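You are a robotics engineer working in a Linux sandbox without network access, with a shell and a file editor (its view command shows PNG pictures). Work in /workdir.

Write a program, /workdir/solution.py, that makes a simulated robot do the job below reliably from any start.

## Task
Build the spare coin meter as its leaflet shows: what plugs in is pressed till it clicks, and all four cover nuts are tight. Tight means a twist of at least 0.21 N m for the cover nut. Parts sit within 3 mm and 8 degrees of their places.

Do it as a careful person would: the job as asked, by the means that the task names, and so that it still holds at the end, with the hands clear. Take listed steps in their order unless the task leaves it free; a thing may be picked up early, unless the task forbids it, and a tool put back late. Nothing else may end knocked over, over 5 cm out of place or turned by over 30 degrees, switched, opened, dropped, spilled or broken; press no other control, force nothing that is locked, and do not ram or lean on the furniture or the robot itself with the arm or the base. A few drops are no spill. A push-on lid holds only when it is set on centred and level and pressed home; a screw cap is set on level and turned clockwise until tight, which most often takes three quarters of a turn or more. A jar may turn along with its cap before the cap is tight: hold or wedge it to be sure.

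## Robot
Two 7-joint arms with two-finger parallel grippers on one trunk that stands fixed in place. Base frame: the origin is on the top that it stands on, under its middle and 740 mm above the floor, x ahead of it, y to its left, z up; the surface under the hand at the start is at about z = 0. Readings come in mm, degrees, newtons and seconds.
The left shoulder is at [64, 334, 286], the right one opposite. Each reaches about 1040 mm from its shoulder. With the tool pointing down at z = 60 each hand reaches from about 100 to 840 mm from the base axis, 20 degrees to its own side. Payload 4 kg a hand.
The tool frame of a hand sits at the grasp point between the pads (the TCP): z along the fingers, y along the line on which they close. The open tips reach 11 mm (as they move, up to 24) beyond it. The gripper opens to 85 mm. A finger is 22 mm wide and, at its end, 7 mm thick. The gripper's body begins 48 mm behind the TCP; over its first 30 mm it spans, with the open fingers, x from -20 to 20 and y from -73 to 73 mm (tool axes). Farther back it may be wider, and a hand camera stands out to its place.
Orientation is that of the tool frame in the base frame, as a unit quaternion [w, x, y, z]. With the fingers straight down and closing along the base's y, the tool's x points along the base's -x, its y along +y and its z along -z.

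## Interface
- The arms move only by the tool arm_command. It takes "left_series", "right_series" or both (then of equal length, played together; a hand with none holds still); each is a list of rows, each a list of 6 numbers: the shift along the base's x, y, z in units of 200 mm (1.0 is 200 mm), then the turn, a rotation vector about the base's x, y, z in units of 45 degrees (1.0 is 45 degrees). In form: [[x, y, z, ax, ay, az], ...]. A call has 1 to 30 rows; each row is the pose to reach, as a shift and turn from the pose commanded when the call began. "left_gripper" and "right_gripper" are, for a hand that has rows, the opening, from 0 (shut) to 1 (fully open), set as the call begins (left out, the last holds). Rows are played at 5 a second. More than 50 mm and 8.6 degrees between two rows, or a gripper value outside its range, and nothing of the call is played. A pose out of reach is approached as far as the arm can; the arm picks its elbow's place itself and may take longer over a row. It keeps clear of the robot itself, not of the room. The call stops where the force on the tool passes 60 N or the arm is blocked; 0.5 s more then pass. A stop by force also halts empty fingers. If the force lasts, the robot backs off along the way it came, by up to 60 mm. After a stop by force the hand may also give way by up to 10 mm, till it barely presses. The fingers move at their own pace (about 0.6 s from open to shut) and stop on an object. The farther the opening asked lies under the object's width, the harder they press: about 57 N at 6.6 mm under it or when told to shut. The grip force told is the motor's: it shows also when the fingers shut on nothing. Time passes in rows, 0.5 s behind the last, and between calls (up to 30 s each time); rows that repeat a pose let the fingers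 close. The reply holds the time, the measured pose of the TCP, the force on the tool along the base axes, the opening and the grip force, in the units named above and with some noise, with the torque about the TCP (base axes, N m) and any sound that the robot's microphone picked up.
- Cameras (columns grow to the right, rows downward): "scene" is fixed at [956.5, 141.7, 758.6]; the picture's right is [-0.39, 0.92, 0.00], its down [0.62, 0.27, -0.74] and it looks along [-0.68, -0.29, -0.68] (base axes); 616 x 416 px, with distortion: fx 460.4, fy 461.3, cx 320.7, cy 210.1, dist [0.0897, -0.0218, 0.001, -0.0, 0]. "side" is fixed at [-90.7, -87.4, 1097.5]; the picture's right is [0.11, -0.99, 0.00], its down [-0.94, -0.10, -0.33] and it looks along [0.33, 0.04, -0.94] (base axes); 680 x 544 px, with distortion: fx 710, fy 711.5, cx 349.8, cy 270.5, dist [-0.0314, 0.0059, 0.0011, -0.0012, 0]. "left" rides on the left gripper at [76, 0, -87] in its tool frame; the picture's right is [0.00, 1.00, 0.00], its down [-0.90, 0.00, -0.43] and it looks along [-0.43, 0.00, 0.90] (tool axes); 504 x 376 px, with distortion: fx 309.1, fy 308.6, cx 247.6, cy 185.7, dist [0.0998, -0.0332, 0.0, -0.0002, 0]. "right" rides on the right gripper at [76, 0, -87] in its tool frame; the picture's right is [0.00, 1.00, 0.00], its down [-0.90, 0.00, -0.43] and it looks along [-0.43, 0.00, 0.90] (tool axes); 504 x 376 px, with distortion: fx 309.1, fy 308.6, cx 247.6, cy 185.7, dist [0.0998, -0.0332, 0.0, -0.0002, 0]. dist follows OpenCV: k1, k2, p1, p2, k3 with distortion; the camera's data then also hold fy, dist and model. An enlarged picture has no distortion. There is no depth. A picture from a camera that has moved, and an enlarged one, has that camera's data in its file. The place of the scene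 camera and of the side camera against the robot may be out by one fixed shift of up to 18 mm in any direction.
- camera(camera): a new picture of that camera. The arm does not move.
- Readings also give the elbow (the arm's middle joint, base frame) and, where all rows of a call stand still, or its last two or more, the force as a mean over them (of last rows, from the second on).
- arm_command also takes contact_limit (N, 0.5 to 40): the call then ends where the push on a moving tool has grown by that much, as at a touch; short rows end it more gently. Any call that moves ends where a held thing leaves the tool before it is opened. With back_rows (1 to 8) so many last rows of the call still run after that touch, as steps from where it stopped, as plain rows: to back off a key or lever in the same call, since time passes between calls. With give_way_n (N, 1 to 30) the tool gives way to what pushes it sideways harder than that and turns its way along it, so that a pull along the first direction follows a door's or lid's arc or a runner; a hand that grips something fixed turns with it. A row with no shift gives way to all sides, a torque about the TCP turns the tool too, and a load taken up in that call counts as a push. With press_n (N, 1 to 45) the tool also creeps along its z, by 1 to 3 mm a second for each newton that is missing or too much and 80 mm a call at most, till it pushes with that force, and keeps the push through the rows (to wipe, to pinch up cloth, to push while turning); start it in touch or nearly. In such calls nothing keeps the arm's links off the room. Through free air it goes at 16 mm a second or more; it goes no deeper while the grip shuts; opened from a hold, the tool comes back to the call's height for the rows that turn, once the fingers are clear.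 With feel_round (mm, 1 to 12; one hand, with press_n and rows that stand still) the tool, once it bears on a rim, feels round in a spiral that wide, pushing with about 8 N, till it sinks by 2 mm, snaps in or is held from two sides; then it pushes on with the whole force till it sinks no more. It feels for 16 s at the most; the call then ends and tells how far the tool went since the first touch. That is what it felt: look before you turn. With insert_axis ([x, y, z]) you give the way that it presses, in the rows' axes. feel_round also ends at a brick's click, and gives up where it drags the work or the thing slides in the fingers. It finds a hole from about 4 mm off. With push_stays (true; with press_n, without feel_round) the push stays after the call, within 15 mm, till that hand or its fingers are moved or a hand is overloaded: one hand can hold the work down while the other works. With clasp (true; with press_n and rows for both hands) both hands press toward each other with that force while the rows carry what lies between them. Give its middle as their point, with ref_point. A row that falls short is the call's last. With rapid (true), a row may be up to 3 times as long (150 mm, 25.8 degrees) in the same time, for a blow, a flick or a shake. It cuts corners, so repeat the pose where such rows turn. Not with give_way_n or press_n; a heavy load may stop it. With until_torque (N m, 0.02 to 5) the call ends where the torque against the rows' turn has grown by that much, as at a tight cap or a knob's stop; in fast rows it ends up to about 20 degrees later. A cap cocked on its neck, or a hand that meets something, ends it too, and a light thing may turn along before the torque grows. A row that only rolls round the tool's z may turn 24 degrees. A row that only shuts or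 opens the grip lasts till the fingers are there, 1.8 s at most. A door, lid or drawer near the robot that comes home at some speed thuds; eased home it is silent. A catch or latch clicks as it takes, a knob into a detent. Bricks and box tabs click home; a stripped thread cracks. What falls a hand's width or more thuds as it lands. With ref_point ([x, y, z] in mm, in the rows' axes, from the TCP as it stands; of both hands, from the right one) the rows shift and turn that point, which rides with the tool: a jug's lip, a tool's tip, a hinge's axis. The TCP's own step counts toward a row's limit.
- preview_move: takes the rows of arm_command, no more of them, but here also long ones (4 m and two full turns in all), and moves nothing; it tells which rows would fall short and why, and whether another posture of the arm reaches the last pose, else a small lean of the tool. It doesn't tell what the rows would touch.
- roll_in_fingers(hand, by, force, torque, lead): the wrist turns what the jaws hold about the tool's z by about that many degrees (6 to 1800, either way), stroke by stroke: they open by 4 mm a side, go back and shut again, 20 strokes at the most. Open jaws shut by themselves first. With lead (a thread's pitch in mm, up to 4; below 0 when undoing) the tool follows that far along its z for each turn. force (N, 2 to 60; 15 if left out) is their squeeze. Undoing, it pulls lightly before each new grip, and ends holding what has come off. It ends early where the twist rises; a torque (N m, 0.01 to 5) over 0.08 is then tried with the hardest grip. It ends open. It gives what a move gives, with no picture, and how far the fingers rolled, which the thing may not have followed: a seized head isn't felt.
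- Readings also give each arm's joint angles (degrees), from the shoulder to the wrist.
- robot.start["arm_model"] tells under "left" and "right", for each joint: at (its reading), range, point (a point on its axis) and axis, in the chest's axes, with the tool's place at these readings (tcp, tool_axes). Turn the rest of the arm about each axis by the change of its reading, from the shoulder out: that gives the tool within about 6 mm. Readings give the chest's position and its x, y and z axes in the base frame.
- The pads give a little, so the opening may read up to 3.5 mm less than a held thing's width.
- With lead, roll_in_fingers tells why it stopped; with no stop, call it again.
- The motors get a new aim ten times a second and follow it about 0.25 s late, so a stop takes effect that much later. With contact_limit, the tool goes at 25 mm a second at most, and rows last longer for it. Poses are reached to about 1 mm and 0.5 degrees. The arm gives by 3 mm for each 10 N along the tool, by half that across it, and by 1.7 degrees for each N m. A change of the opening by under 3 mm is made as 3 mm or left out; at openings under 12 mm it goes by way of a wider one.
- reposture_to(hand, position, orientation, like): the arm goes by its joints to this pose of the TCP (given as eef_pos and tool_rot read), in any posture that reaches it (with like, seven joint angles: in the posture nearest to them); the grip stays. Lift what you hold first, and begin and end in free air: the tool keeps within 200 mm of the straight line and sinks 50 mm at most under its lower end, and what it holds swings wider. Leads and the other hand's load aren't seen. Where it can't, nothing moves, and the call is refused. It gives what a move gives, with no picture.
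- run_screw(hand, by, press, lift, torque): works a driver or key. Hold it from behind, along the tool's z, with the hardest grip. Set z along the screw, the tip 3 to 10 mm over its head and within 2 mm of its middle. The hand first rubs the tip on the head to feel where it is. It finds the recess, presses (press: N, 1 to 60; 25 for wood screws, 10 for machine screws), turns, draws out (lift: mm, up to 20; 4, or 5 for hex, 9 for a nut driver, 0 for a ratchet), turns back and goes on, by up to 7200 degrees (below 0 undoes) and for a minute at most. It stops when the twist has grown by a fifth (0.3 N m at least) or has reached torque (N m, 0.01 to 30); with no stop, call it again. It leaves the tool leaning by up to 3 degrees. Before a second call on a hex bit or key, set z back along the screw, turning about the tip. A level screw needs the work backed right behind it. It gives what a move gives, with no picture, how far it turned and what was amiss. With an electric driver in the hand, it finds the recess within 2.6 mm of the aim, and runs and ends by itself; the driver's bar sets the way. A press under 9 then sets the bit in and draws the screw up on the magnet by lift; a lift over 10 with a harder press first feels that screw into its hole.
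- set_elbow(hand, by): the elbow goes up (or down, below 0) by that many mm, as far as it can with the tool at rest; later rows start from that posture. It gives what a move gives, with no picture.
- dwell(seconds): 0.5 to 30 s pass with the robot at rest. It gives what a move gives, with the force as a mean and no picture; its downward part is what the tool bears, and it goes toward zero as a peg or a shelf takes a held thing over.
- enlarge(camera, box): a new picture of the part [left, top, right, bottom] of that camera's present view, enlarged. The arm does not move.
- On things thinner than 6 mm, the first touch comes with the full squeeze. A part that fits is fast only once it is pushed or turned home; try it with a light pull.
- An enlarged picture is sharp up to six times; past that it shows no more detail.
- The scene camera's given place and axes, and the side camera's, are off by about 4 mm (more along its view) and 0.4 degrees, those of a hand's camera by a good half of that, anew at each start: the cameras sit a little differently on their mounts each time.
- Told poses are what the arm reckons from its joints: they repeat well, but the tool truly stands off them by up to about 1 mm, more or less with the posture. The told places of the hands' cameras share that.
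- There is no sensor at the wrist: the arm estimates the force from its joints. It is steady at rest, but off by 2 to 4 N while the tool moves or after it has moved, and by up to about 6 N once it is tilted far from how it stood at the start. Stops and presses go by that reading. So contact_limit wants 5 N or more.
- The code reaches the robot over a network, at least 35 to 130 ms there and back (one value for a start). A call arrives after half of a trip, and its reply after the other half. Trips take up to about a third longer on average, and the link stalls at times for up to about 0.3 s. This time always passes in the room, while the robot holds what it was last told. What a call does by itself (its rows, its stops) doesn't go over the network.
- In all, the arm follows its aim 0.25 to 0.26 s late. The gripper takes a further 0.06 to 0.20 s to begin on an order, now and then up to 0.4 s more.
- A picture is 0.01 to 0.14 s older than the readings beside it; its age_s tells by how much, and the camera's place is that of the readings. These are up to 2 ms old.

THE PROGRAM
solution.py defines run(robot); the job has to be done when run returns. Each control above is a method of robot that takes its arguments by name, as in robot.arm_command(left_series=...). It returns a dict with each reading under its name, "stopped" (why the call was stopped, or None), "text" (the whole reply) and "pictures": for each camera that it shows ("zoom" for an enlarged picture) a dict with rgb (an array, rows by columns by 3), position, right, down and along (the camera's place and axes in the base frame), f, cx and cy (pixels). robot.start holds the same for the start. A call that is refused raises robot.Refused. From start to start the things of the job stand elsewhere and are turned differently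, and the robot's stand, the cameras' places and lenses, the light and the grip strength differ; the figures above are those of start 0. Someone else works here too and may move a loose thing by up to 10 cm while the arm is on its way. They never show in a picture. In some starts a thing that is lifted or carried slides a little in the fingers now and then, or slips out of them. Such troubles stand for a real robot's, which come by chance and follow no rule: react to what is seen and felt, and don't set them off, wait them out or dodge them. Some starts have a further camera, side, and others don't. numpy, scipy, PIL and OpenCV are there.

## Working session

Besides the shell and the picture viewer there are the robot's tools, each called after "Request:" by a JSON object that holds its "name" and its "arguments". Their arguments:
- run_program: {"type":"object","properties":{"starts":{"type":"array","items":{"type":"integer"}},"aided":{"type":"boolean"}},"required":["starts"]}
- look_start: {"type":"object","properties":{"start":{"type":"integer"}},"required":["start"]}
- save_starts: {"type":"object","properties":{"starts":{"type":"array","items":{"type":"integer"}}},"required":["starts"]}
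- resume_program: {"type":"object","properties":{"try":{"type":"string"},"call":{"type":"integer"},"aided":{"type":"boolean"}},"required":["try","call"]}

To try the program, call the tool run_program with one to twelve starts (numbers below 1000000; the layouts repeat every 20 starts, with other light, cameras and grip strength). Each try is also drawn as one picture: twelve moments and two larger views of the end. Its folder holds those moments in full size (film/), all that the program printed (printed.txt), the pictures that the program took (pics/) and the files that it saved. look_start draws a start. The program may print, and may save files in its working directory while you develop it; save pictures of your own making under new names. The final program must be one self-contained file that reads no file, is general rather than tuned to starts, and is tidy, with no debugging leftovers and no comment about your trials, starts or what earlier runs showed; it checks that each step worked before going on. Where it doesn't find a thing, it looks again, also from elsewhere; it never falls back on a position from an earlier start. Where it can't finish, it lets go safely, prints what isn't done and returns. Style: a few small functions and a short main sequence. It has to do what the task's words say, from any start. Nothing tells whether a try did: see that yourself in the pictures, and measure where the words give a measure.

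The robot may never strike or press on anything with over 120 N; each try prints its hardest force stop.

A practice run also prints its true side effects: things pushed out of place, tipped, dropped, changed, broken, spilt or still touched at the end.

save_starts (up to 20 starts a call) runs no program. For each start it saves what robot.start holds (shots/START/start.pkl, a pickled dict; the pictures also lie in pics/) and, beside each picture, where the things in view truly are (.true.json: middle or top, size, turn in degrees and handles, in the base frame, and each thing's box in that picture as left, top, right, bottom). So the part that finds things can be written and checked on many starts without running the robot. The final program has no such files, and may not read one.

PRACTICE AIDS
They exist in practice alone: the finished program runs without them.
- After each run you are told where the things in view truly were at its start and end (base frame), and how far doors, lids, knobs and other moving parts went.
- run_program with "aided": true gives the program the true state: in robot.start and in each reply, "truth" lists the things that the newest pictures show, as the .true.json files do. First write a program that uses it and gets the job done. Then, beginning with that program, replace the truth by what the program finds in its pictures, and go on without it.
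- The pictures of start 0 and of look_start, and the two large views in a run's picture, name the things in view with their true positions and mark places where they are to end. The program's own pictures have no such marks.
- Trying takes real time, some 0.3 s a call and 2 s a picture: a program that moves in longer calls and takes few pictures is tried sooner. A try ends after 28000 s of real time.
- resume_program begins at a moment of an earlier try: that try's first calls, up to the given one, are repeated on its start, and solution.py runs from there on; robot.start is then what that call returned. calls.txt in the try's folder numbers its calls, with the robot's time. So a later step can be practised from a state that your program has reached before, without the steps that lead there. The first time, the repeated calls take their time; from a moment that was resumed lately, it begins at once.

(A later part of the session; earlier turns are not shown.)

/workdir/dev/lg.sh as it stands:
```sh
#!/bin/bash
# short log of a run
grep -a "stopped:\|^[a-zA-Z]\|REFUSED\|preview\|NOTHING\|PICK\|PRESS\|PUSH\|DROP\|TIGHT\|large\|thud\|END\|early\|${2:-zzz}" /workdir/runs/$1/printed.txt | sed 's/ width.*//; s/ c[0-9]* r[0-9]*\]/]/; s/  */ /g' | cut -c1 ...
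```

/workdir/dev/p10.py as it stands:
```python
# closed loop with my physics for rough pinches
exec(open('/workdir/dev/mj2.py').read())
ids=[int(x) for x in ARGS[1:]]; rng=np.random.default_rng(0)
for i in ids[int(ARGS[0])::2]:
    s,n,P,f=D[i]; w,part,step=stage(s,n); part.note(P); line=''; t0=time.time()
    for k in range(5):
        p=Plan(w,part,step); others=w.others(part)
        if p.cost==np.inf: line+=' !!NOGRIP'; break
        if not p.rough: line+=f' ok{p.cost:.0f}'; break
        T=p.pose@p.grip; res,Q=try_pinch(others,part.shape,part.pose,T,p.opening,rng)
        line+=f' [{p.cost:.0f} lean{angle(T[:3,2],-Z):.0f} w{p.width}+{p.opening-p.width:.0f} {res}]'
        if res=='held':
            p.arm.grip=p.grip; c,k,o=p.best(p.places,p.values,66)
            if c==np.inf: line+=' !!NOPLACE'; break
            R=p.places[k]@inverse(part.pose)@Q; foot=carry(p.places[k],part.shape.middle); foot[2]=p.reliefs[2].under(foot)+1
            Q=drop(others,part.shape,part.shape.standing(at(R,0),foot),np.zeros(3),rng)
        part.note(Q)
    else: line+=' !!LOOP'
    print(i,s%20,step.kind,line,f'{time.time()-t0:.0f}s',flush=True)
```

```bash
cd /workdir; dev/lg.sh 032_start100 | cut -c1-130; echo; dev/lg.sh 032_start103 | cut -c1-130; grep -A4 "PID" /tmp/top.txt | sed -n '20,44p'
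```

```text
[ 67] large case [309.4 2.1 33.3] #3 share 0.53 n 5051 v4
[ 67] large board [ 410.7 -227. 42. ] #4 share 0.45 n 4661 v4
[ 67] large token box [ 313.8 -209.2 30.7] #5 share 0.45 n 2620 v4
[ 67] large cover [354.4 260.8 31.3] #6 share 0.70 n 1904 v4
[ 161] preview left hand would fall short: row 26, 27 (row 26: joint 1 at its end (1 is at the shoulder); short by 23.0 mm and 85.
[ 302] identify NOTHING ['display'] [462. -27. 16.] #15 share 0.26 n 675 v3
[ 390] PICK board right [ 397.9 -227.9 49.8] direct True lean 0 cost 3.2
[ 421] PRESS board feel 0 proud 1.6 [-0.3 -0.3 1.6] [-0.7 0.3 0.3] 
[ 425] PICK timer right [ 481.4 -338.5 35.5] direct False lean 7 cost 13.9
[ 467] PICK timer right [ 329.8 -435.8 36.5] direct True lean 1 cost 2.9
[ 501] PRESS timer feel 0 proud -0.6 [-0.4 0.2 -0.6] [1.8 0. 0.2] heard: snap
[ 505] PICK relay right [ 241.5 -199.3 36.5] direct False lean 21 cost 24.7
[ 550] PICK relay right [ 293.8 -450.7 27.2] direct False lean 40 cost 15.4
[ 598] PICK relay right [ 434.3 -434.5 35.6] direct True lean 1 cost 3.4
[ 633] PRESS relay feel 0 proud -0.5 [-0.2 0.6 -0.5] [ 0.5 -0.1 0.3] heard: snap
[ 687] PICK display left [ 213.8 -382.6 35.1] direct False lean 39 cost 22.0
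[ 727] preview left hand would fall short: row 1 (row 1: the arm would meet the other arm; short by 60.0 mm and 0.0 degrees; anoth
[ 766] PICK display right [ 433.8 -330.4 41.2] direct True lean 1 cost 8.7
[ 800] PRESS display feel 0 proud -1.7 [-0. 0.2 -1.7] [0.2 0. 0. ] heard: snap
[ 804] PICK fuse right [ 253.3 -126. 22.9] ROUGH direct False lean 0 cost 4.0
[ 851] PICK fuse right [ 388.4 -212.7 37.8] direct False lean 32 cost 23.4
[ 867] preview right hand would fall short: row 22, 23 (row 22: joint 1, 7 at its end (1 is at the shoulder); short by 58.0 mm and
[ 869] REFUSED reposture_to it found no way there; nothing moved
[ 906] PICK fuse right [ 376. -225.4 42.8] direct True lean 2 cost 8.1
[ 933] PRESS fuse feel 0 proud -5.1 [ 0. 0.8 -5.1] [ 0.2 -0.8 0.3] heard: snap
[ 937] PICK sensor right [ 377.1 -387.7 36.7] direct False lean 30 cost 15.8
[ 983] PICK sensor right [ 433.7 -436.2 35. ] direct True lean 1 cost 3.0
[ 1020] PRESS sensor feel 0 proud -1.2 [ 0.3 0.2 -1.2] [ 0.1 -0.5 0.1] heard: snap
[ 1024] PICK chute right [ 362.4 -334.5 45.1] direct True lean 0 cost 3.0
[ 1056] PRESS chute feel 0 proud -0.2 [-0.2 -0.4 -0.2] [-0.9 0.2 -0.4] 
[ 1071] PICK token box right [ 312.6 -207.9 54.2] direct True lean 1 cost 2.7
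[ 1100] PRESS token box feel 0 proud -0.1 [-0.4 -0.4 -0.1] [-0.4 0.2 0.5] 
[ 1150] PICK cover left [357.2 260. 52.3] direct True lean 0 cost 3.0
[ 1172] PRESS cover feel 0 proud 1.2 [ 1. -0.2 1.2] [ 0.7 -0.1 0.5] 
[ 1211] PICK nut right [208.7 154. 34.9] direct True lean 1 cost 3.4
[ 1244] PRESS nut feel 0 proud 5.4 [0.2 1. 5.4] [ 0.5 -0.9 -0.6] 
[ 1418] roll r {'by': 1800} [209.8 85.4 79.1] F [4.0, 0.8, 2.3] w 40.3 0.1 ['fingers rolled: 322.0', 'strokes: 4', 'stopped: the t
[ 1418] TIGHTEN True
[ 1432] PICK nut right [183.4 216.1 35.1] direct True lean 0 cost 4.1
[ 1461] PRESS nut feel 0 proud 4.9 [0.4 0.6 4.9] [-0.1 0. 0.1] 
[ 1644] roll r {'by': 1800} [402.8 90.8 82.4] F [2.4, 0.7, 0.8] w 40.8 0.1 ['fingers rolled: 336.0', 'strokes: 5', 'stopped: the t
[ 1644] TIGHTEN True
[ 1667] PICK nut left [ 84.5 220.9 26.5] direct False lean 40 cost 14.7
[ 1749] PICK nut right [211. 164.6 34.9] direct True lean 1 cost 3.2
[ 1782] PRESS nut feel 0 proud 4.4 [-1.1 -0.1 4.4] [-2.3 -0.5 0.7] 
[ 1963] roll r {'by': 1800} [214.2 -88. 78.3] F [3.2, 0.2, 1.4] w 40.3 0.1 ['fingers rolled: 529.0', 'strokes: 5', 'stopped: the t
[ 1963] TIGHTEN True
[ 1984] PICK nut left [-11.6 240.3 28.9] direct False lean 30 cost 16.1
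[ 2034] PICK nut left [346.7 254.6 35.1] direct True lean 2 cost 3.2
[ 2063] PRESS nut feel 0 proud 12.2 [ 0.9 -0.5 12.2] [-0.1 -0.2 0. ] 
[ 2076] PRESS nut feel 3 proud 4.9 [-0.9 0.6 4.9] [-1.2 -1.3 -3.9] 
[ 2251] roll l {'by': 1800} [407.6 -83.3 78.6] F [-1.9, 0.2, 0.9] w 40.1 0.0 ['fingers rolled: 322.0', 'strokes: 4', 'stopped: the
[ 2251] TIGHTEN True
[ 2271] preview right hand would fall short: row 5, 6, 7, 8, 9, 10, 11, 12, 13 (row 5: joint 1 at its end (1 is at the shoulder); 
[ 2286] PICK mouthpiece right [ 162.3 -356. 34.4] direct False lean 37 cost 17.8
[ 2332] PICK mouthpiece right [ 422.8 -365.9 37.4] direct True lean 0 cost 3.4
[ 2367] PRESS mouthpiece feel 0 proud -0.1 [ 0. 0.4 -0.1] [-0.1 -0.1 0. ] 
[ 2383] PUSH_HOME mouthpiece True
[ 2383] PICK cap right [ 116.7 -184.8 29. ] direct False lean 29 cost 13.8
[ 2417] PICK cap right [ 316.5 -166. 35.2] direct True lean 6 cost 3.3
[ 2448] PRESS cap feel 0 proud -4.4 [-0.6 -0.3 -4.4] [-0.1 -1.4 -0.1] heard: snap
[ 2457] END

[ 72] large case [384.3 145.6 33.2] #3 share 0.50 n 4541 v4
[ 72] large board [463.6 -77.9 43. ] #4 share 0.44 n 4460 v4
[ 72] large token box [363.7 -58.2 29.7] #5 share 0.49 n 2590 v4
[ 72] large cover [404.8 409.9 31.4] #6 share 0.68 n 1285 v4
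[ 249] identify NOTHING ['relay'] [ 361.5 -165. 16. ] #14 share 0.37 n 204 v3
[ 352] PICK board right [448.2 -77.9 47.9] direct True lean 0 cost 3.8
[ 386] PRESS board feel 0 proud 1.2 [ 0.3 -0.8 1.2] [-0.1 -0.4 0.4] 
[ 390] PICK timer right [297.8 -94.9 44. ] direct True lean 1 cost 3.4
[ 423] PRESS timer feel 0 proud -1.6 [-0.7 -0.1 -1.6] [ 1. -0.5 0.2] heard: snap
[ 426] PICK relay right [298.2 -24.8 44.1] direct True lean 0 cost 3.7
[ 455] PRESS relay feel 0 proud -0.3 [-0.2 0.2 -0.3] [ 0.7 0.1 -0.1] heard: snap
[ 504] PICK display left [ 286.4 -155.7 34.1] direct False lean 30 cost 20.9
[ 587] PICK display left [ 285.1 -209.3 41.7] direct True lean 0 cost 9.0
[ 622] PRESS display feel 0 proud -0.8 [ 0.4 0.8 -0.8] [-0.1 -0.8 -0.1] heard: snap
[ 649] PICK fuse right [ 365.7 -220. 42.4] direct True lean 0 cost 8.4
[ 684] PRESS fuse feel 0 proud -3.0 [ 0.6 -0.1 -3. ] [ 0.5 -0.9 -0.2] heard: snap
[ 687] PICK sensor right [ 477.5 -211.8 35.5] direct False lean 40 cost 16.2
[ 738] PICK sensor right [181.9 44.9 35.2] direct True lean 0 cost 3.2
[ 775] PRESS sensor feel 0 proud 0.1 [0.3 0.1 0.1] [-0.6 -0.4 -0.1] heard: snap
[ 778] PICK chute right [ 562.1 -199.7 27.4] direct False lean 30 cost 16.2
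[ 778] preview right hand would fall short: row 14, 15 (row 14: joint 6 at its end (1 is at the shoulder); short by 27.0 mm and 4.
[ 836] PICK chute right [182.2 44.4 35.9] direct True lean 0 cost 3.5
[ 874] PRESS chute feel 0 proud 0.8 [-0.3 -0.5 0.8] [ 0. -0.9 0.1] 
[ 889] PICK token box right [363.3 -58.3 54.1] direct True lean 0 cost 3.3
token box: the token box does not lie as it should
[ 908] PICK token box right [314. -77.3 54.1] direct True lean 0 cost 3.2
[ 938] PRESS token box feel 0 proud 0.3 [-0.4 -0.7 0.3] [-0.5 -0.4 0.1] 
[ 994] PICK cover left [407.6 409.7 51.9] direct True lean 0 cost 3.4
[ 1017] PRESS cover feel 0 proud 0.7 [ 0. -0.3 0.7] [ 0. -0.1 0. ] 
[ 1068] PICK nut right [201.7 331.7 34.5] direct False lean 0 cost 15.8
[ 1122] PICK nut left [238.2 394.2 37. ] direct False lean 20 cost 13.3
[ 1198] PICK nut right [182.1 60.7 25.2] direct True lean 1 cost 3.5
[ 1232] PRESS nut feel 0 proud 5.3 [-0.6 0.1 5.3] [ 0. -0. 0.7] 
[ 1415] roll r {'by': 1800} [291.4 236.9 84.4] F [3.2, 0.9, -0.7] w 41.6 0.0 ['fingers rolled: 372.0', 'strokes: 5', 'stopped: the
[ 1415] TIGHTEN True
[ 1470] PICK nut left [ 270.4 -134.6 35. ] direct True lean 0 cost 3.4
[ 1506] PRESS nut feel 0 proud 6.2 [-0. 1. 6.2] [ 0.1 -0.1 -0.2] 
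[ 1682] roll l {'by': 1800} [484.1 227.3 78.6] F [1.9, -1.4, 0.8] w 40.5 0.1 ['fingers rolled: 349.0', 'strokes: 4', 'stopped: the
[ 1682] TIGHTEN True
[ 1685] PICK nut left [113.3 417.9 26.7] direct False lean 40 cost 14.5
[ 1757] PICK nut right [181.7 61.7 25.2] direct True lean 0 cost 3.2
[ 1793] PRESS nut feel 0 proud 5.5 [-0.2 0.1 5.5] [ 0.1 -0.4 0. ] 
[ 1970] roll r {'by': 1800} [282.5 62.7 82.9] F [0.1, -0.6, 0.1] w 40.7 0.0 ['fingers rolled: 529.0', 'strokes: 5', 'stopped: the 
[ 1970] TIGHTEN True
[ 1994] PICK nut left [286.1 557.7 26. ] direct True lean 0 cost 3.2
[ 2034] PRESS nut feel 0 proud 5.2 [0.2 0.6 5.2] [-0.6 -0.5 0. ] 
[ 2208] roll l {'by': 1800} [475.9 53.4 78.4] F [-0.4, -2.0, 0.1] w 41.6 0.1 ['fingers rolled: 329.0', 'strokes: 4', 'stopped: the
[ 2208] TIGHTEN True
[ 2224] PICK mouthpiece left [ 213.7 -228.3 37.4] direct True lean 1 cost 3.6
mouthpiece: the mouthpiece slipped out of the fingers
[ 2349] PICK mouthpiece left [ 212.9 -227.1 37.4] direct True lean 0 cost 3.6
[ 2384] PRESS mouthpiece feel 0 proud 0.8 [ 0.1 -0.4 0.8] [-0.1 0.1 0.5] 
[ 2398] PUSH_HOME mouthpiece True
[ 2410] PICK cap left [ 182. -135.4 25.2] direct True lean 1 cost 3.6
[ 2442] PRESS cap feel 0 proud -2.7 [-0.2 -0.1 -2.7] [-0.2 -0.2 -0.5] heard: snap
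[ 2452] END
 8991 agent     20   0  688452 308636  52232 S  31.3   7.6   0:59.76 python3.13
 8994 agent     20   0  688536 309052  52572 S  15.5   7.6   0:41.36 python3.13
  429 root      20   0   20644  15156   5628 S   0.6   0.4   4:38.31 python3.13
    1 root      10 -10   69476  16052  10052 S   0.4   0.4   3:11.17 process_api
--
  PID USER      PR  NI    VIRT    RES    SHR S  %CPU  %MEM     TIME+ COMMAND
 8994 agent     20   0  690756 311272  52572 S  23.7   7.6   1:09.85 python3.13
 8991 agent     20   0  700828 321012  52232 S  20.8   7.9   1:24.76 python3.13
  429 root      20   0   20644  15156   5628 S   0.6   0.4   4:39.00 python3.13
    1 root      10 -10   69996  16556  10052 S   0.4   0.4   3:11.70 process_api
--
  PID USER      PR  NI    VIRT    RES    SHR S  %CPU  %MEM     TIME+ COMMAND
 8994 agent     20   0  726308 346932  52856 S  19.5   8.5   1:33.26 python3.13
 8991 agent     20   0  687260 307536  52516 S   9.4   7.5   1:35.99 python3.13
  429 root      20   0   20644  15156   5628 S   0.6   0.4   4:39.69 python3.13
    1 root      10 -10   69676  16308  10052 S   0.5   0.4   3:12.25 process_api
--
  PID USER      PR  NI    VIRT    RES    SHR S  %CPU  %MEM     TIME+ COMMAND
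 8994 agent     20   0  675776 296576  52856 S   8.3   7.3   1:43.17 python3.13
 8991 agent     20   0  726052 346376  52516 S   5.4   8.5   1:42.46 python3.13
  429 root      20   0   20644  15156   5628 S   0.6   0.4   4:40.39 python3.13
    1 root      10 -10   69676  16308  10052 S   0.4   0.4   3:12.74 process_api
--
  PID USER      PR  NI    VIRT    RES    SHR S  %CPU  %MEM     TIME+ COMMAND
 8991 agent     20   0  754332 374656  52516 S  12.3   9.2   1:57.27 python3.13
```

View /workdir/runs/032_start100/film.png

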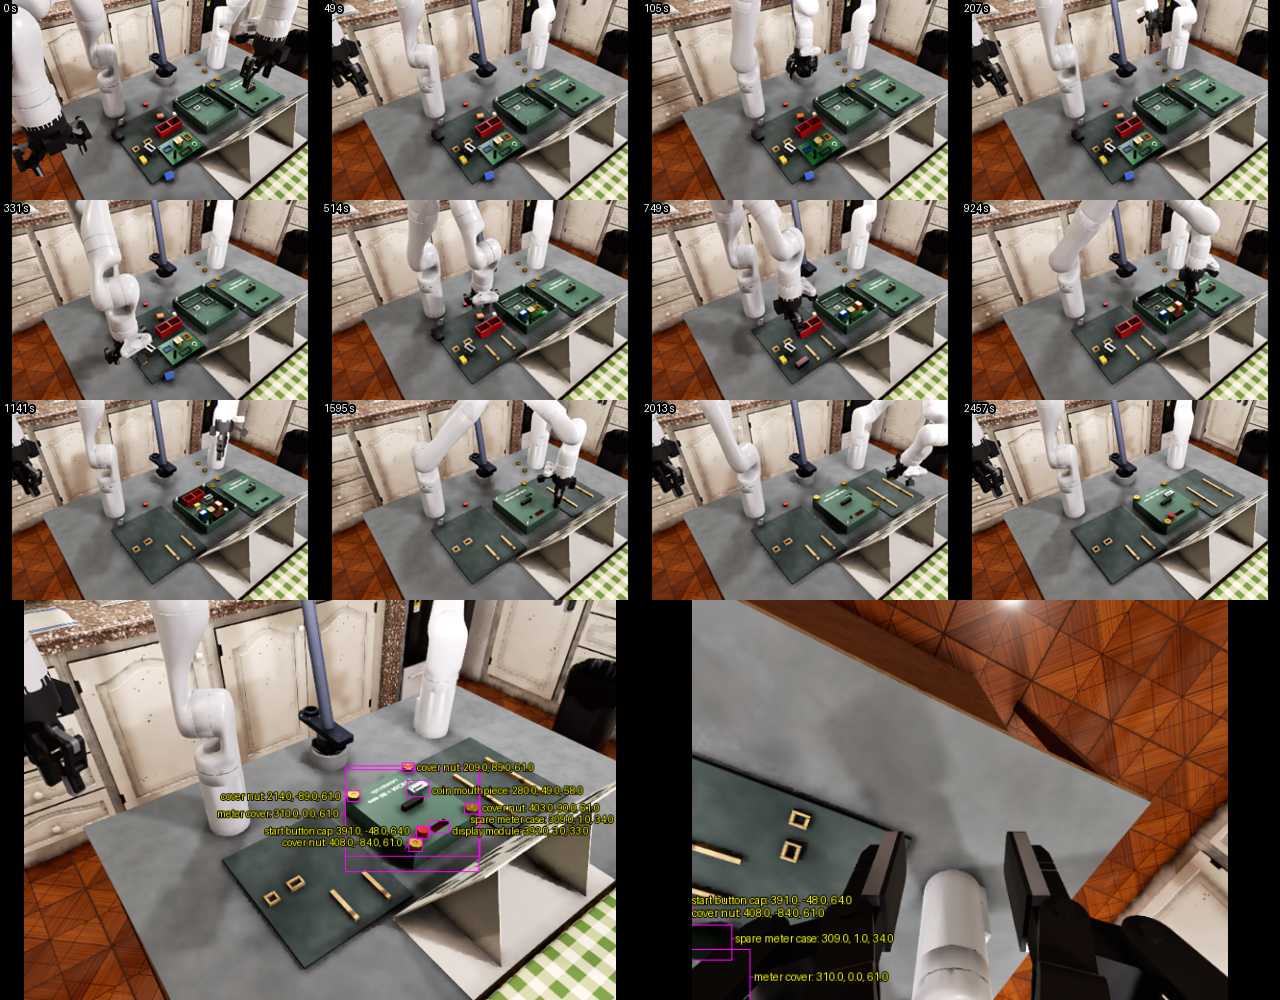

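```bash
cd /workdir; cp -r src dev/src_v3; (OMP_NUM_THREADS=1 OPENBLAS_NUM_THREADS=1 nohup sh -c "nice python3 dev/p10.py 0 $(cat dev/awk_ids.txt | tr '\n' ' ') > /tmp/p10a.txt 2>&1; nice python3 dev/p10.py 1 $(cat dev/awk_ids.txt | tr '\n' ' ') > /tmp/p10b.txt 2>&1" > /dev/null 2>&1 &); sleep 45; cat /tmp/p10a.txt
```

```text
1 1 token box  [6 lean20 w43+15 held] ok18 7s
6 6 fuse  !!NOGRIP 13s
16 16 nut  ok31 5s
30 10 fuse  [17 lean20 w20+4 held] ok21 10s
33 13 nut  ok21 3s
42 2 nut  ok31 4s
```

Request:
{"name": "run_program", "arguments": {"starts": [105,106,108,109]}}

```text
start 105: the program ran to its end; ended at 2922 s after 1497 calls; force stops 0; side effects: none; picture: runs/033_start105/film.png
truly, at the start (base frame, mm): spare meter case middle [277.0, 53.0, 34.0], turned 100.0 degrees; circuit board middle [461.0, -178.0, 43.0], turned -90.0 degrees; coin chute middle [493.0, -301.0, 28.0], turned 73.0 degrees; token box middle [362.0, -158.0, 29.0], turned -90.0 degrees; meter cover middle [403.0, 310.0, 32.0], turned -90.0 degrees; relay middle [450.0, -72.0, 12.0], turned -90.0 degrees; timer module middle [498.0, -57.0, 11.0], turned 126.0 degrees; display module middle [278.0, -334.0, 20.0], turned -111.0 degrees; meter fuse middle [440.0, -293.0, 18.0], turned 117.0 degrees; coin sensor middle [236.0, -106.0, 17.0], turned -13.0 degrees; cover nut middle [245.0, 366.0, 16.0], turned -143.0 degrees; cover nut middle [168.0, 382.0, 7.0], turned 93.0 degrees; cover nut middle [258.0, 292.0, 16.0], turned 57.0 degrees; cover nut middle [198.0, 238.0, 9.0], turned -78.0 degrees; start button cap middle [224.0, -202.0, 17.0], turned 94.0 degrees; coin mouthpiece middle [196.0, -296.0, 10.0], turned -104.0 degrees
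truly, at the end (base frame, mm): spare meter case middle [277.0, 53.0, 34.0], turned 100.0 degrees; circuit board middle [226.0, 44.0, 40.0], turned 101.0 degrees; coin chute middle [314.0, 9.0, 25.0], turned 100.0 degrees; token box middle [354.0, 66.0, 26.0], turned -79.0 degrees; meter cover middle [277.0, 52.0, 61.0], turned 101.0 degrees; relay middle [250.0, -1.0, 33.0], turned -79.0 degrees; timer module middle [233.0, 94.0, 33.0], turned 101.0 degrees; display module middle [194.0, 38.0, 33.0], turned 100.0 degrees; meter fuse middle [207.0, -9.0, 32.0], turned 25.0 degrees; coin sensor middle [301.0, 79.0, 21.0], turned 101.0 degrees; cover nut middle [357.0, 156.0, 61.0], turned 173.0 degrees; cover nut middle [166.0, 120.0, 61.0], turned -27.0 degrees; cover nut middle [198.0, -51.0, 61.0], turned 16.0 degrees; cover nut middle [388.0, -15.0, 61.0], turned 170.0 degrees; start button cap middle [187.0, 87.0, 64.0], turned 116.0 degrees; coin mouthpiece middle [314.0, 7.0, 58.0], turned -78.0 degrees
2 n 156 v2
[  2847 c1438 r4151] hold [-0.1  0.  -0.1] [-0.  0. -0.] [0.64, 0.56]  #142 share 0.64 n 203 v1
[  2851 c1442 r4164]     settled [ 0.1 -0.2 -0.3] [ 0.1  0.6 -0.3] [-98.3, -40.7, -129.8, 109.7, -41.1, 50.1, 69.7]
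[  2854 c1443 r4182]     arm_ l {'press_n': 45} [313.    8.1  78. ] F [-4.6, -2.0, 46.0] w 22.0 44.6 []
[  2855 c1444 r4195]     arm_ l {'press_n': 5} [312.7   8.5  78.4] F [0.5, -3.2, 6.9] w 22.0 44.3 []
[  2855 c1445 r4197] hold [-0.  -0.  -0.2] [ 0. -0.  0.] [0.52, 0.52]  #143 share 0.52 n 203 v1
[  2855 c1445 r4197] PRESS mouthpiece feel 0 proud 2.6 [ 0.3 -0.7  2.6] [-2.9 -1.7  0.7] 
[  2860 c1447 r4208] LET GO opening 37 lean 3 ('mouthpiece', array([313.3,   7.4,  57.7]))
[  2861 c1448 r4209]     arm_ l  [311.1  12.4 114.9] F [0.1, -4.3, -2.0] w 0.0 36.0 []
[  2864 c1452 r4213]     settled [-0.9  0.1  0. ] [-0.3 -0.   0.5] [-96.2, -39.7, -127.1, 109.8, -41.0, 51.3, 67.7]
[  2866 c1453 r4219]     arm_ l {'press_n': 10} [314.    6.5  91. ] F [-2.2, -2.6, 10.0] w 0.0 35.0 []
[  2869 c1454 r4230]     arm_ l {'press_n': 45} [313.6   6.3  88.6] F [-2.9, -0.8, 43.7] w 0.0 34.9 ['heard: snap']
[  2871 c1455 r4236]     arm_ l {'press_n': 5} [313.2   6.8  88.9] F [1.4, -5.7, 6.4] w 0.0 34.9 []
[  2872 c1456 r4238] PUSH_HOME mouthpiece True
[  2872 c1456 r4238] ===== cap 14
[  2882 c1468 r4252] examine cap left [-1.3 -1.1 -0.5] [ -6.3  -0.6 -45.5]  #144 share 0.64 n 130 v3
[  2882 c1468 r4253] PICK cap left [ 223.  -201.1   35.2] direct True lean 2 cost 3.8 width 24 opening 39 strain 0.6
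[  2891 c1473 r4260] confirm cap [ 1.1 -0.1 -0. ] [-0.  0. -0.] #145 share 0.62 n 43 v1
[  2895 c1475 r4264]     arm_ l  [ 223.6 -201.3   35. ] F [1.2, -3.4, 0.0] w 23.6 44.0 []
[  2901 c1480 r4274] sight [0.3 1.  0.1] [-0.  0. -0.] #146 share 0.53 n 280 v1
[  2905 c1485 r4280] sight [ 0.1 -0.   0.5] [ 0.  0. -0.] #147 share 0.53 n 472 v2
[  2905 c1486 r4281] hold [ 0.   0.  -1.5] [-0.  0. -0.] [0.39, 0.47]  #148 share 0.47 n 53 v1
[  2909 c1490 r4286]     settled [ 0.8 -0.4 -0.5] [-0.   0.3 -0.4] [-77.3, -28.9, -119.9, 133.2, -41.5, 39.5, 53.3]
[  2912 c1491 r4306]     arm_ l {'press_n': 45} [187.9  86.3  77.7] F [-3.1, 0.7, 45.1] w 23.6 44.8 ['heard: snap']
[  2913 c1492 r4321]     arm_ l {'press_n': 5} [186.8  87.   77.9] F [-0.5, -4.0, 6.5] w 23.6 44.5 []
[  2913 c1492 r4321] PRESS cap feel 0 proud -3.3 [-0.1  0.3 -3.3] [ 0.1 -0.6 -0.1] heard: snap
[  2917 c1494 r4329] LET GO opening 39 lean 1 ('cap', array([187. ,  87.1,  57.5]))
[  2922 c1497 r4334] END

start 106: the program ran to its end; ended at 2436 s after 1223 calls; force stops 0; side effects: none; picture: runs/033_start106/film.png
truly, at the start (base frame, mm): spare meter case middle [334.0, 162.0, 34.0], turned -90.0 degrees; circuit board middle [461.0, -78.0, 43.0], turned -90.0 degrees; coin chute middle [461.0, -212.0, 28.0], turned -90.0 degrees; token box middle [362.0, -58.0, 29.0], turned -90.0 degrees; meter cover middle [401.0, 419.0, 32.0], turned -89.0 degrees; relay middle [283.0, -8.0, 21.0], turned -32.0 degrees; timer module middle [201.0, -4.0, 17.0], turned 9.0 degrees; display module middle [308.0, -152.0, 20.0], turned -49.0 degrees; meter fuse middle [394.0, 25.0, 9.0], turned 6.0 degrees; coin sensor middle [392.0, -176.0, 17.0], turned -177.0 degrees; cover nut middle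 [228.0, 451.0, 16.0], turned -21.0 degrees; cover nut middle [70.0, 428.0, 7.0], turned 17.0 degrees; cover nut middle [241.0, 386.0, 16.0], turned -89.0 degrees; cover nut middle [202.0, 319.0, 12.0], turned 78.0 degrees; start button cap middle [163.0, -108.0, 8.0], turned 56.0 degrees; coin mouthpiece middle [237.0, -239.0, 18.0], turned 113.0 degrees
truly, at the end (base frame, mm): spare meter case middle [334.0, 161.0, 34.0], turned -90.0 degrees; circuit board middle [385.0, 162.0, 40.0], turned -90.0 degrees; coin chute middle [305.0, 211.0, 25.0], turned -90.0 degrees; token box middle [256.0, 160.0, 26.0], turned -90.0 degrees; meter cover middle [334.0, 160.0, 61.0], turned -90.0 degrees; relay middle [369.0, 210.0, 33.0], turned -90.0 degrees; timer module middle [370.0, 114.0, 33.0], turned 91.0 degrees; display module middle [417.0, 162.0, 33.0], turned -89.0 degrees; meter fuse middle [413.0, 210.0, 32.0], turned 125.0 degrees; coin sensor middle [306.0, 139.0, 21.0], turned -89.0 degrees; cover nut middle [431.0, 75.0, 61.0], turned -123.0 degrees; cover nut middle [236.0, 248.0, 61.0], turned 128.0 degrees; cover nut middle [430.0, 249.0, 61.0], turned 100.0 degrees; start button cap middle [416.0, 112.0, 64.0], turned 100.0 degrees; coin mouthpiece middle [306.0, 210.0, 58.0], turned 90.0 degrees; meter cover board middle [363.0, 418.0, 11.0], turned -89.0 degrees
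TEN True
[  2334 c1142 r3507] LET GO opening 43 lean 1 
[  2334 c1142 r3507] ===== mouthpiece 13
[  2348 c1155 r3527] examine mouthpiece left [ 0.4 -0.3  1.5] [-0.1  0.1  0.1]  #122 share 0.61 n 651 v3
[  2348 c1155 r3528] PICK mouthpiece left [ 238.1 -239.1   38.2] direct True lean 0 cost 3.4 width 22 opening 37 strain 0.7
[  2358 c1160 r3537] confirm mouthpiece [-0.  -0.1 -0. ] [-0.  -0.   0.1] #123 share 0.81 n 211 v1
[  2362 c1162 r3541]     arm_ l  [ 237.7 -240.    38.3] F [-0.3, -0.8, 0.0] w 22.1 46.4 []
[  2369 c1167 r3552] sight [0. 0. 0.] [-0.  0.  0.] #124 share 0.61 n 82 v1
[  2373 c1172 r3566] sight [ 0.1 -0.1  0.1] [0. 0. 0.] #125 share 0.61 n 145 v2
[  2373 c1173 r3568] hold [-0.   0.1 -0.1] [-0. -0. -0.] [0.59, 0.59]  #126 share 0.59 n 202 v1
[  2377 c1177 r3579]     settled [ 0.6 -0.3 -0.3] [ 0.1 -0.2 -0. ] [17.5, 20.4, -10.6, 135.3, 9.3, 24.7, 53.8]
[  2380 c1178 r3602]     arm_ l {'press_n': 45} [306.2 209.2  77.9] F [-2.6, 0.9, 44.7] w 22.1 46.9 ['heard: snap']
[  2381 c1179 r3617]     arm_ l {'press_n': 5} [306.2 209.2  78. ] F [3.4, -2.3, 4.8] w 22.1 47.2 []
[  2381 c1179 r3617] PRESS mouthpiece feel 0 proud 0.4 [ 0.1 -0.7  0.4] [0.2 0.2 0.1] heard: snap
[  2385 c1181 r3626] LET GO opening 37 lean 0 ('mouthpiece', array([306.1, 209.8,  56.9]))
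[  2385 c1181 r3626] ===== cap 14
[  2397 c1194 r3642] examine cap left [0.2 0.9 0.3] [ 0.2  1.4 -0.8]  #127 share 0.64 n 170 v3
[  2397 c1194 r3642] PICK cap left [ 163.8 -106.6   25.1] direct True lean 0 cost 3.5 width 24 opening 39 strain 0.8
[  2406 c1199 r3652] confirm cap [-0.1 -1.4 -0. ] [-0.  0.  0.] #128 share 0.77 n 56 v1
[  2410 c1201 r3656]     arm_ l  [ 164.3 -108.    25. ] F [0.8, -1.1, 1.2] w 24.1 46.7 []
[  2415 c1206 r3664] sight [-0.1 -0.3  0. ] [-0. -0. -0.] #129 share 0.46 n 156 v1
[  2419 c1211 r3671] sight [-0.1  0.8  0. ] [-0.  0.  0.] #130 share 0.51 n 442 v2
[  2419 c1212 r3672] hold [-0.   0.  -0.1] [-0. -0. -0.] [0.58, 0.58]  #131 share 0.58 n 52 v1
[  2423 c1216 r3677]     settled [ 0.5  0.1 -0.3] [-0.3  0.  -0.3] [34.0, 30.9, 4.0, 109.4, -3.5, 39.6, 2.1]
[  2426 c1217 r3695]     arm_ l {'press_n': 45} [417.9 111.3  78.3] F [-2.2, 0.8, 44.6] w 24.1 47.0 ['heard: snap']
[  2427 c1218 r3709]     arm_ l {'press_n': 5} [417.  112.2  78.4] F [2.0, -1.8, 7.8] w 24.1 46.8 []
[  2427 c1218 r3709] PRESS cap feel 0 proud -2.0 [ 0.4  0.3 -2. ] [-0.2 -0.1 -0.1] heard: snap
[  2431 c1220 r3718] LET GO opening 39 lean 0 ('cap', array([416.8, 112.3,  59.3]))
[  2436 c1223 r3723] END

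start 108: the program ran to its end; ended at 2496 s after 1364 calls; force stops 0; side effects: none; picture: runs/033_start108/film.png
truly, at the start (base frame, mm): spare meter case middle [320.0, 134.0, 34.0], turned -87.0 degrees; circuit board middle [461.0, -78.0, 43.0], turned -90.0 degrees; coin chute middle [461.0, -212.0, 28.0], turned -90.0 degrees; token box middle [362.0, -58.0, 29.0], turned -90.0 degrees; meter cover middle [403.0, 410.0, 32.0], turned -90.0 degrees; relay middle [310.0, -13.0, 21.0], turned 8.0 degrees; timer module middle [297.0, -95.0, 24.0], turned -90.0 degrees; display module middle [274.0, -229.0, 20.0], turned 121.0 degrees; meter fuse middle [403.0, -207.0, 18.0], turned 86.0 degrees; coin sensor middle [343.0, -199.0, 17.0], turned 54.0 degrees; cover nut middle [91.0, 437.0, 7.0], turned 113.0 degrees; cover nut middle [157.0, 503.0, 7.0], turned 80.0 degrees; cover nut middle [489.0, 268.0, 7.0], turned 148.0 degrees; cover nut middle [215.0, 336.0, 16.0], turned 132.0 degrees; start button cap middle [171.0, -131.0, 8.0], turned -120.0 degrees; coin mouthpiece middle [195.0, -239.0, 10.0], turned -90.0 degrees
truly, at the end (base frame, mm): spare meter case middle [320.0, 134.0, 34.0], turned -87.0 degrees; circuit board middle [372.0, 137.0, 40.0], turned -87.0 degrees; coin chute middle [290.0, 182.0, 25.0], turned -87.0 degrees; token box middle [243.0, 131.0, 26.0], turned -88.0 degrees; meter cover middle [321.0, 135.0, 61.0], turned -88.0 degrees; relay middle [354.0, 184.0, 33.0], turned 92.0 degrees; timer module middle [358.0, 89.0, 33.0], turned -87.0 degrees; display module middle [404.0, 139.0, 33.0], turned 93.0 degrees; meter fuse middle [398.0, 186.0, 32.0], turned -49.0 degrees; coin sensor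 middle [293.0, 111.0, 21.0], turned 92.0 degrees; cover nut middle [227.0, 43.0, 61.0], turned -52.0 degrees; cover nut middle [421.0, 52.0, 61.0], turned -63.0 degrees; cover nut middle [413.0, 225.0, 61.0], turned 12.0 degrees; cover nut middle [220.0, 217.0, 61.0], turned 94.0 degrees; start button cap middle [404.0, 88.0, 64.0], turned -93.0 degrees; coin mouthpiece middle [291.0, 184.0, 58.0], turned 91.0 degrees
.69, 0.71]  #128 share 0.69 n 202 v1
[  2394 c1296 r3725]     settled [0.  0.3 0.8] [ 0.4 -0.  -0. ] [46.9, 51.9, -36.4, 77.9, 32.3, 60.4, 3.8]
[  2396 c1297 r3735]     arm_ r {'press_n': 45} [290.2 183.4  78.6] F [-1.2, -2.9, 44.2] w 22.1 60.9 []
[  2398 c1298 r3740]     arm_ r {'press_n': 5} [290.2 183.4  78.6] F [0.3, 1.9, 7.5] w 22.1 61.1 []
[  2398 c1299 r3740] hold [-0.   0.  -0.2] [-0. -0.  0.] [0.54, 0.58]  #129 share 0.54 n 202 v1
[  2398 c1299 r3740] PRESS mouthpiece feel 0 proud 0.1 [-0.2  1.   0.1] [ 0.5 -0.  -0. ] 
[  2402 c1301 r3746] LET GO opening 37 lean 0 ('mouthpiece', array([290.2, 183.5,  56.7]))
[  2403 c1302 r3747]     arm_ r  [289.7 179.9 114.1] F [1.2, 1.7, -0.2] w 0.0 48.6 []
[  2404 c1303 r3748]     settled [-0.1 -0.2 -0.3] [-0.   0.2  0. ] [47.4, 51.4, -35.8, 77.0, 31.3, 61.5, 4.4]
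[  2406 c1304 r3755]     arm_ r {'press_n': 10} [290.1 183.8  92.1] F [-0.5, -0.3, 10.5] w 0.0 51.4 []
[  2409 c1305 r3766]     arm_ r {'press_n': 45} [290.1 185.2  89. ] F [-1.7, -2.6, 46.0] w 0.0 51.0 ['heard: snap']
[  2411 c1306 r3772]     arm_ r {'press_n': 5} [290.2 183.   89.1] F [1.0, 3.4, 7.8] w 0.0 49.4 []
[  2411 c1307 r3774] PUSH_HOME mouthpiece True
[  2411 c1307 r3774] ===== cap 14
[  2434 c1323 r3805] examine cap left [-0.1 -0.3  0.6] [ 0.3 -0.2  1.5]  #130 share 0.74 n 179 v3
[  2448 c1335 r3833] examine case left [-0.3  0.2  0.8] [-0.  -0.   0.1]  #131 share 0.55 n 4436 v3
[  2448 c1335 r3833] PICK cap left [ 170.9 -131.2   26.7] direct True lean 2 cost 3.5 width 24 opening 39 strain 0.7
[  2467 c1340 r3853] confirm cap [ 0.4 -0.3 -0. ] [-0. -0. -0.] #132 share 0.71 n 56 v1
[  2471 c1342 r3858]     arm_ l  [ 170.6 -131.3   26.9] F [2.1, 0.0, 2.1] w 24.1 60.8 []
[  2476 c1347 r3868] sight [ 0.1 -0.3  0. ] [-0. -0. -0.] #133 share 0.50 n 145 v1
[  2479 c1352 r3874] sight [ 0.2  0.4 -0.3] [0. 0. 0.] #134 share 0.48 n 423 v2
[  2479 c1353 r3874] hold [-0.  0. -0.] [-0. -0. -0.] [0.56, 0.56]  #135 share 0.56 n 52 v1
[  2483 c1357 r3880]     settled [-0.1  0.4 -0.1] [ 0.2 -0.3  0.2] [2.8, 42.0, -49.9, 107.6, 41.8, 50.7, -46.3]
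[  2486 c1358 r3898]     arm_ l {'press_n': 45} [405.5  87.1  78.2] F [-1.5, 1.8, 43.2] w 23.5 60.6 ['heard: snap']
[  2487 c1359 r3915]     arm_ l {'press_n': 5} [405.   87.5  78.5] F [3.7, -2.2, 6.0] w 23.5 60.7 []
[  2487 c1359 r3915] PRESS cap feel 0 proud -2.9 [ 0.4 -0.1 -2.9] [ 0.4  1.4 -0.1] heard: snap
[  2491 c1361 r3925] LET GO opening 39 lean 1 ('cap', array([405. ,  87.4,  59.1]))
[  2496 c1364 r3932] END

start 109: the program ran to its end; ended at 4474 s after 2654 calls; force stops 0; side effects: none; picture: runs/033_start109/film.png
truly, at the start (base frame, mm): spare meter case middle [346.0, -52.0, 34.0], turned 100.0 degrees; circuit board middle [461.0, -278.0, 43.0], turned -90.0 degrees; coin chute middle [437.0, -413.0, 28.0], turned -180.0 degrees; token box middle [362.0, -258.0, 29.0], turned -90.0 degrees; meter cover middle [403.0, 210.0, 32.0], turned -90.0 degrees; relay middle [261.0, -214.0, 21.0], turned 126.0 degrees; timer module middle [297.0, -295.0, 24.0], turned -90.0 degrees; display module middle [297.0, -390.0, 24.0], turned -90.0 degrees; meter fuse middle [193.0, -192.0, 9.0], turned 161.0 degrees; coin sensor middle [491.0, -407.0, 17.0], turned 37.0 degrees; cover nut middle [113.0, 191.0, 7.0], turned 94.0 degrees; cover nut middle [203.0, 315.0, 12.0], turned 31.0 degrees; cover nut middle [243.0, 180.0, 16.0], turned -90.0 degrees; cover nut middle [214.0, 115.0, 16.0], turned -64.0 degrees; start button cap middle [168.0, -291.0, 8.0], turned -47.0 degrees; coin mouthpiece middle [191.0, -430.0, 10.0], turned 77.0 degrees
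truly, at the end (base frame, mm): spare meter case middle [345.0, -52.0, 34.0], turned 100.0 degrees; circuit board middle [294.0, -60.0, 40.0], turned 100.0 degrees; coin chute middle [382.0, -96.0, 25.0], turned -79.0 degrees; token box middle [422.0, -37.0, 26.0], turned -80.0 degrees; meter cover middle [345.0, -51.0, 61.0], turned 100.0 degrees; relay middle [318.0, -105.0, 33.0], turned -80.0 degrees; timer module middle [301.0, -11.0, 33.0], turned -79.0 degrees; display module middle [263.0, -66.0, 33.0], turned -80.0 degrees; meter fuse middle [275.0, -113.0, 32.0], turned -69.0 degrees; coin sensor middle [369.0, -25.0, 21.0], turned -80.0 degrees; cover nut middle [266.0, -155.0, 61.0], turned 167.0 degrees; cover nut middle [425.0, 51.0, 61.0], turned -86.0 degrees; cover nut middle [456.0, -120.0, 61.0], turned -138.0 degrees; cover nut middle [234.0, 17.0, 61.0], turned 34.0 degrees; start button cap middle [256.0, -17.0, 64.0], turned -89.0 degrees; coin mouthpiece middle [382.0, -95.0, 58.0], turned -79.0 degrees
 4322 c2559 r6008]     arm_ r {'press_n': 5} [382.3 -96.7  90.5] F [3.9, 1.9, 5.0] w 0.0 35.0 []
[  4322 c2560 r6010] PUSH_HOME mouthpiece True
[  4322 c2560 r6010] ===== cap 14
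[  4347 c2577 r6042] examine cap left [-0.8  0.8  0. ] [ -2.6  -3.  -93.3]  #222 share 0.62 n 176 v3
[  4362 c2589 r6070] examine case left [-1.8 -0.5 -0.2] [-0.   0.   0.3]  #223 share 0.46 n 4703 v3
[  4362 c2589 r6070] PICK cap left [ 167.1 -289.6   28. ] direct True lean 2 cost 5.2 width 24 opening 39 strain 1.9
[  4362 c2590 r6079]    preview left hand would fall short: row 25, 26 (row 25: the arm would meet the other arm; short by 122.0 mm and 0.0 degrees; no clear posture reaches the last pose from here; it does with the tool turned by [ [[16.8, 16.0, -28.0, 103.2, 2.7, 54.8, -74.9]]
[  4378 c2592 r6085]     repo l  [316.5 122.2 379.8] F [0.7, -0.4, -2.0] w 85.3 0.0 []
[  4378 c2593 r6085]    preview left hand would fall short: row 20, 21 (row 20: the arm would meet the other arm; short by 122.0 mm and 0.0 degrees; no clear posture reaches the last pose from here; it does with the tool turned by [ [[25.5, 2.6, -14.1, 90.5, 0.7, 86.9, -0.5]]
cap: the left arm cannot get there
[  4378 c2593 r6085] ===== cap 14
[  4396 c2608 r6103] examine cap right [ 1.  -0.9  0.2] [  2.6   4.4 176.5]  #224 share 0.70 n 163 v3
[  4426 c2624 r6128] examine cap left [-1.4  0.5 -0.6] [  -2.7   -3.4 -123.4]  #225 share 0.57 n 169 v3
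[  4426 c2624 r6128] PICK cap left [ 167.  -290.2   27.5] direct True lean 1 cost 5.2 width 24 opening 39 strain 1.9
[  4442 c2630 r6141] confirm cap [ 0.4  0.2 -0. ] [-0. -0.  0.] #226 share 0.74 n 58 v1
[  4446 c2632 r6144]     arm_ l  [ 168.3 -290.5   27.9] F [-1.1, 0.6, 0.0] w 23.9 44.2 []
[  4452 c2637 r6154] sight [0.1 0.3 0. ] [-0.  0. -0.] #227 share 0.56 n 292 v1
[  4456 c2642 r6160] sight [ 0.1  0.  -0.1] [-0. -0. -0.] #228 share 0.52 n 481 v2
[  4456 c2643 r6161] hold [0.  0.  0.1] [-0.  0. -0.] [0.49, 0.49]  #229 share 0.49 n 54 v1
[  4460 c2647 r6166]     settled [ 0.3  0.2 -0.9] [-0.3 -0.5 -0.3] [46.9, 30.4, -19.1, 112.6, 15.6, 39.0, -10.8]
[  4463 c2648 r6182]     arm_ l {'press_n': 45} [257.2 -20.3  77.5] F [-4.7, 3.9, 42.8] w 23.7 44.2 ['heard: snap']
[  4464 c2649 r6195]     arm_ l {'press_n': 5} [256.8 -19.2  77.9] F [-0.1, -2.5, 6.8] w 23.7 44.1 []
[  4464 c2649 r6195] PRESS cap feel 0 proud -6.2 [ 0.4  0.1 -6.2] [ 2.1  1.9 -0.2] heard: snap
[  4468 c2651 r6204] LET GO opening 39 lean 3 ('cap', array([255.6, -17.5,  55.3]))
[  4474 c2654 r6209] END
```

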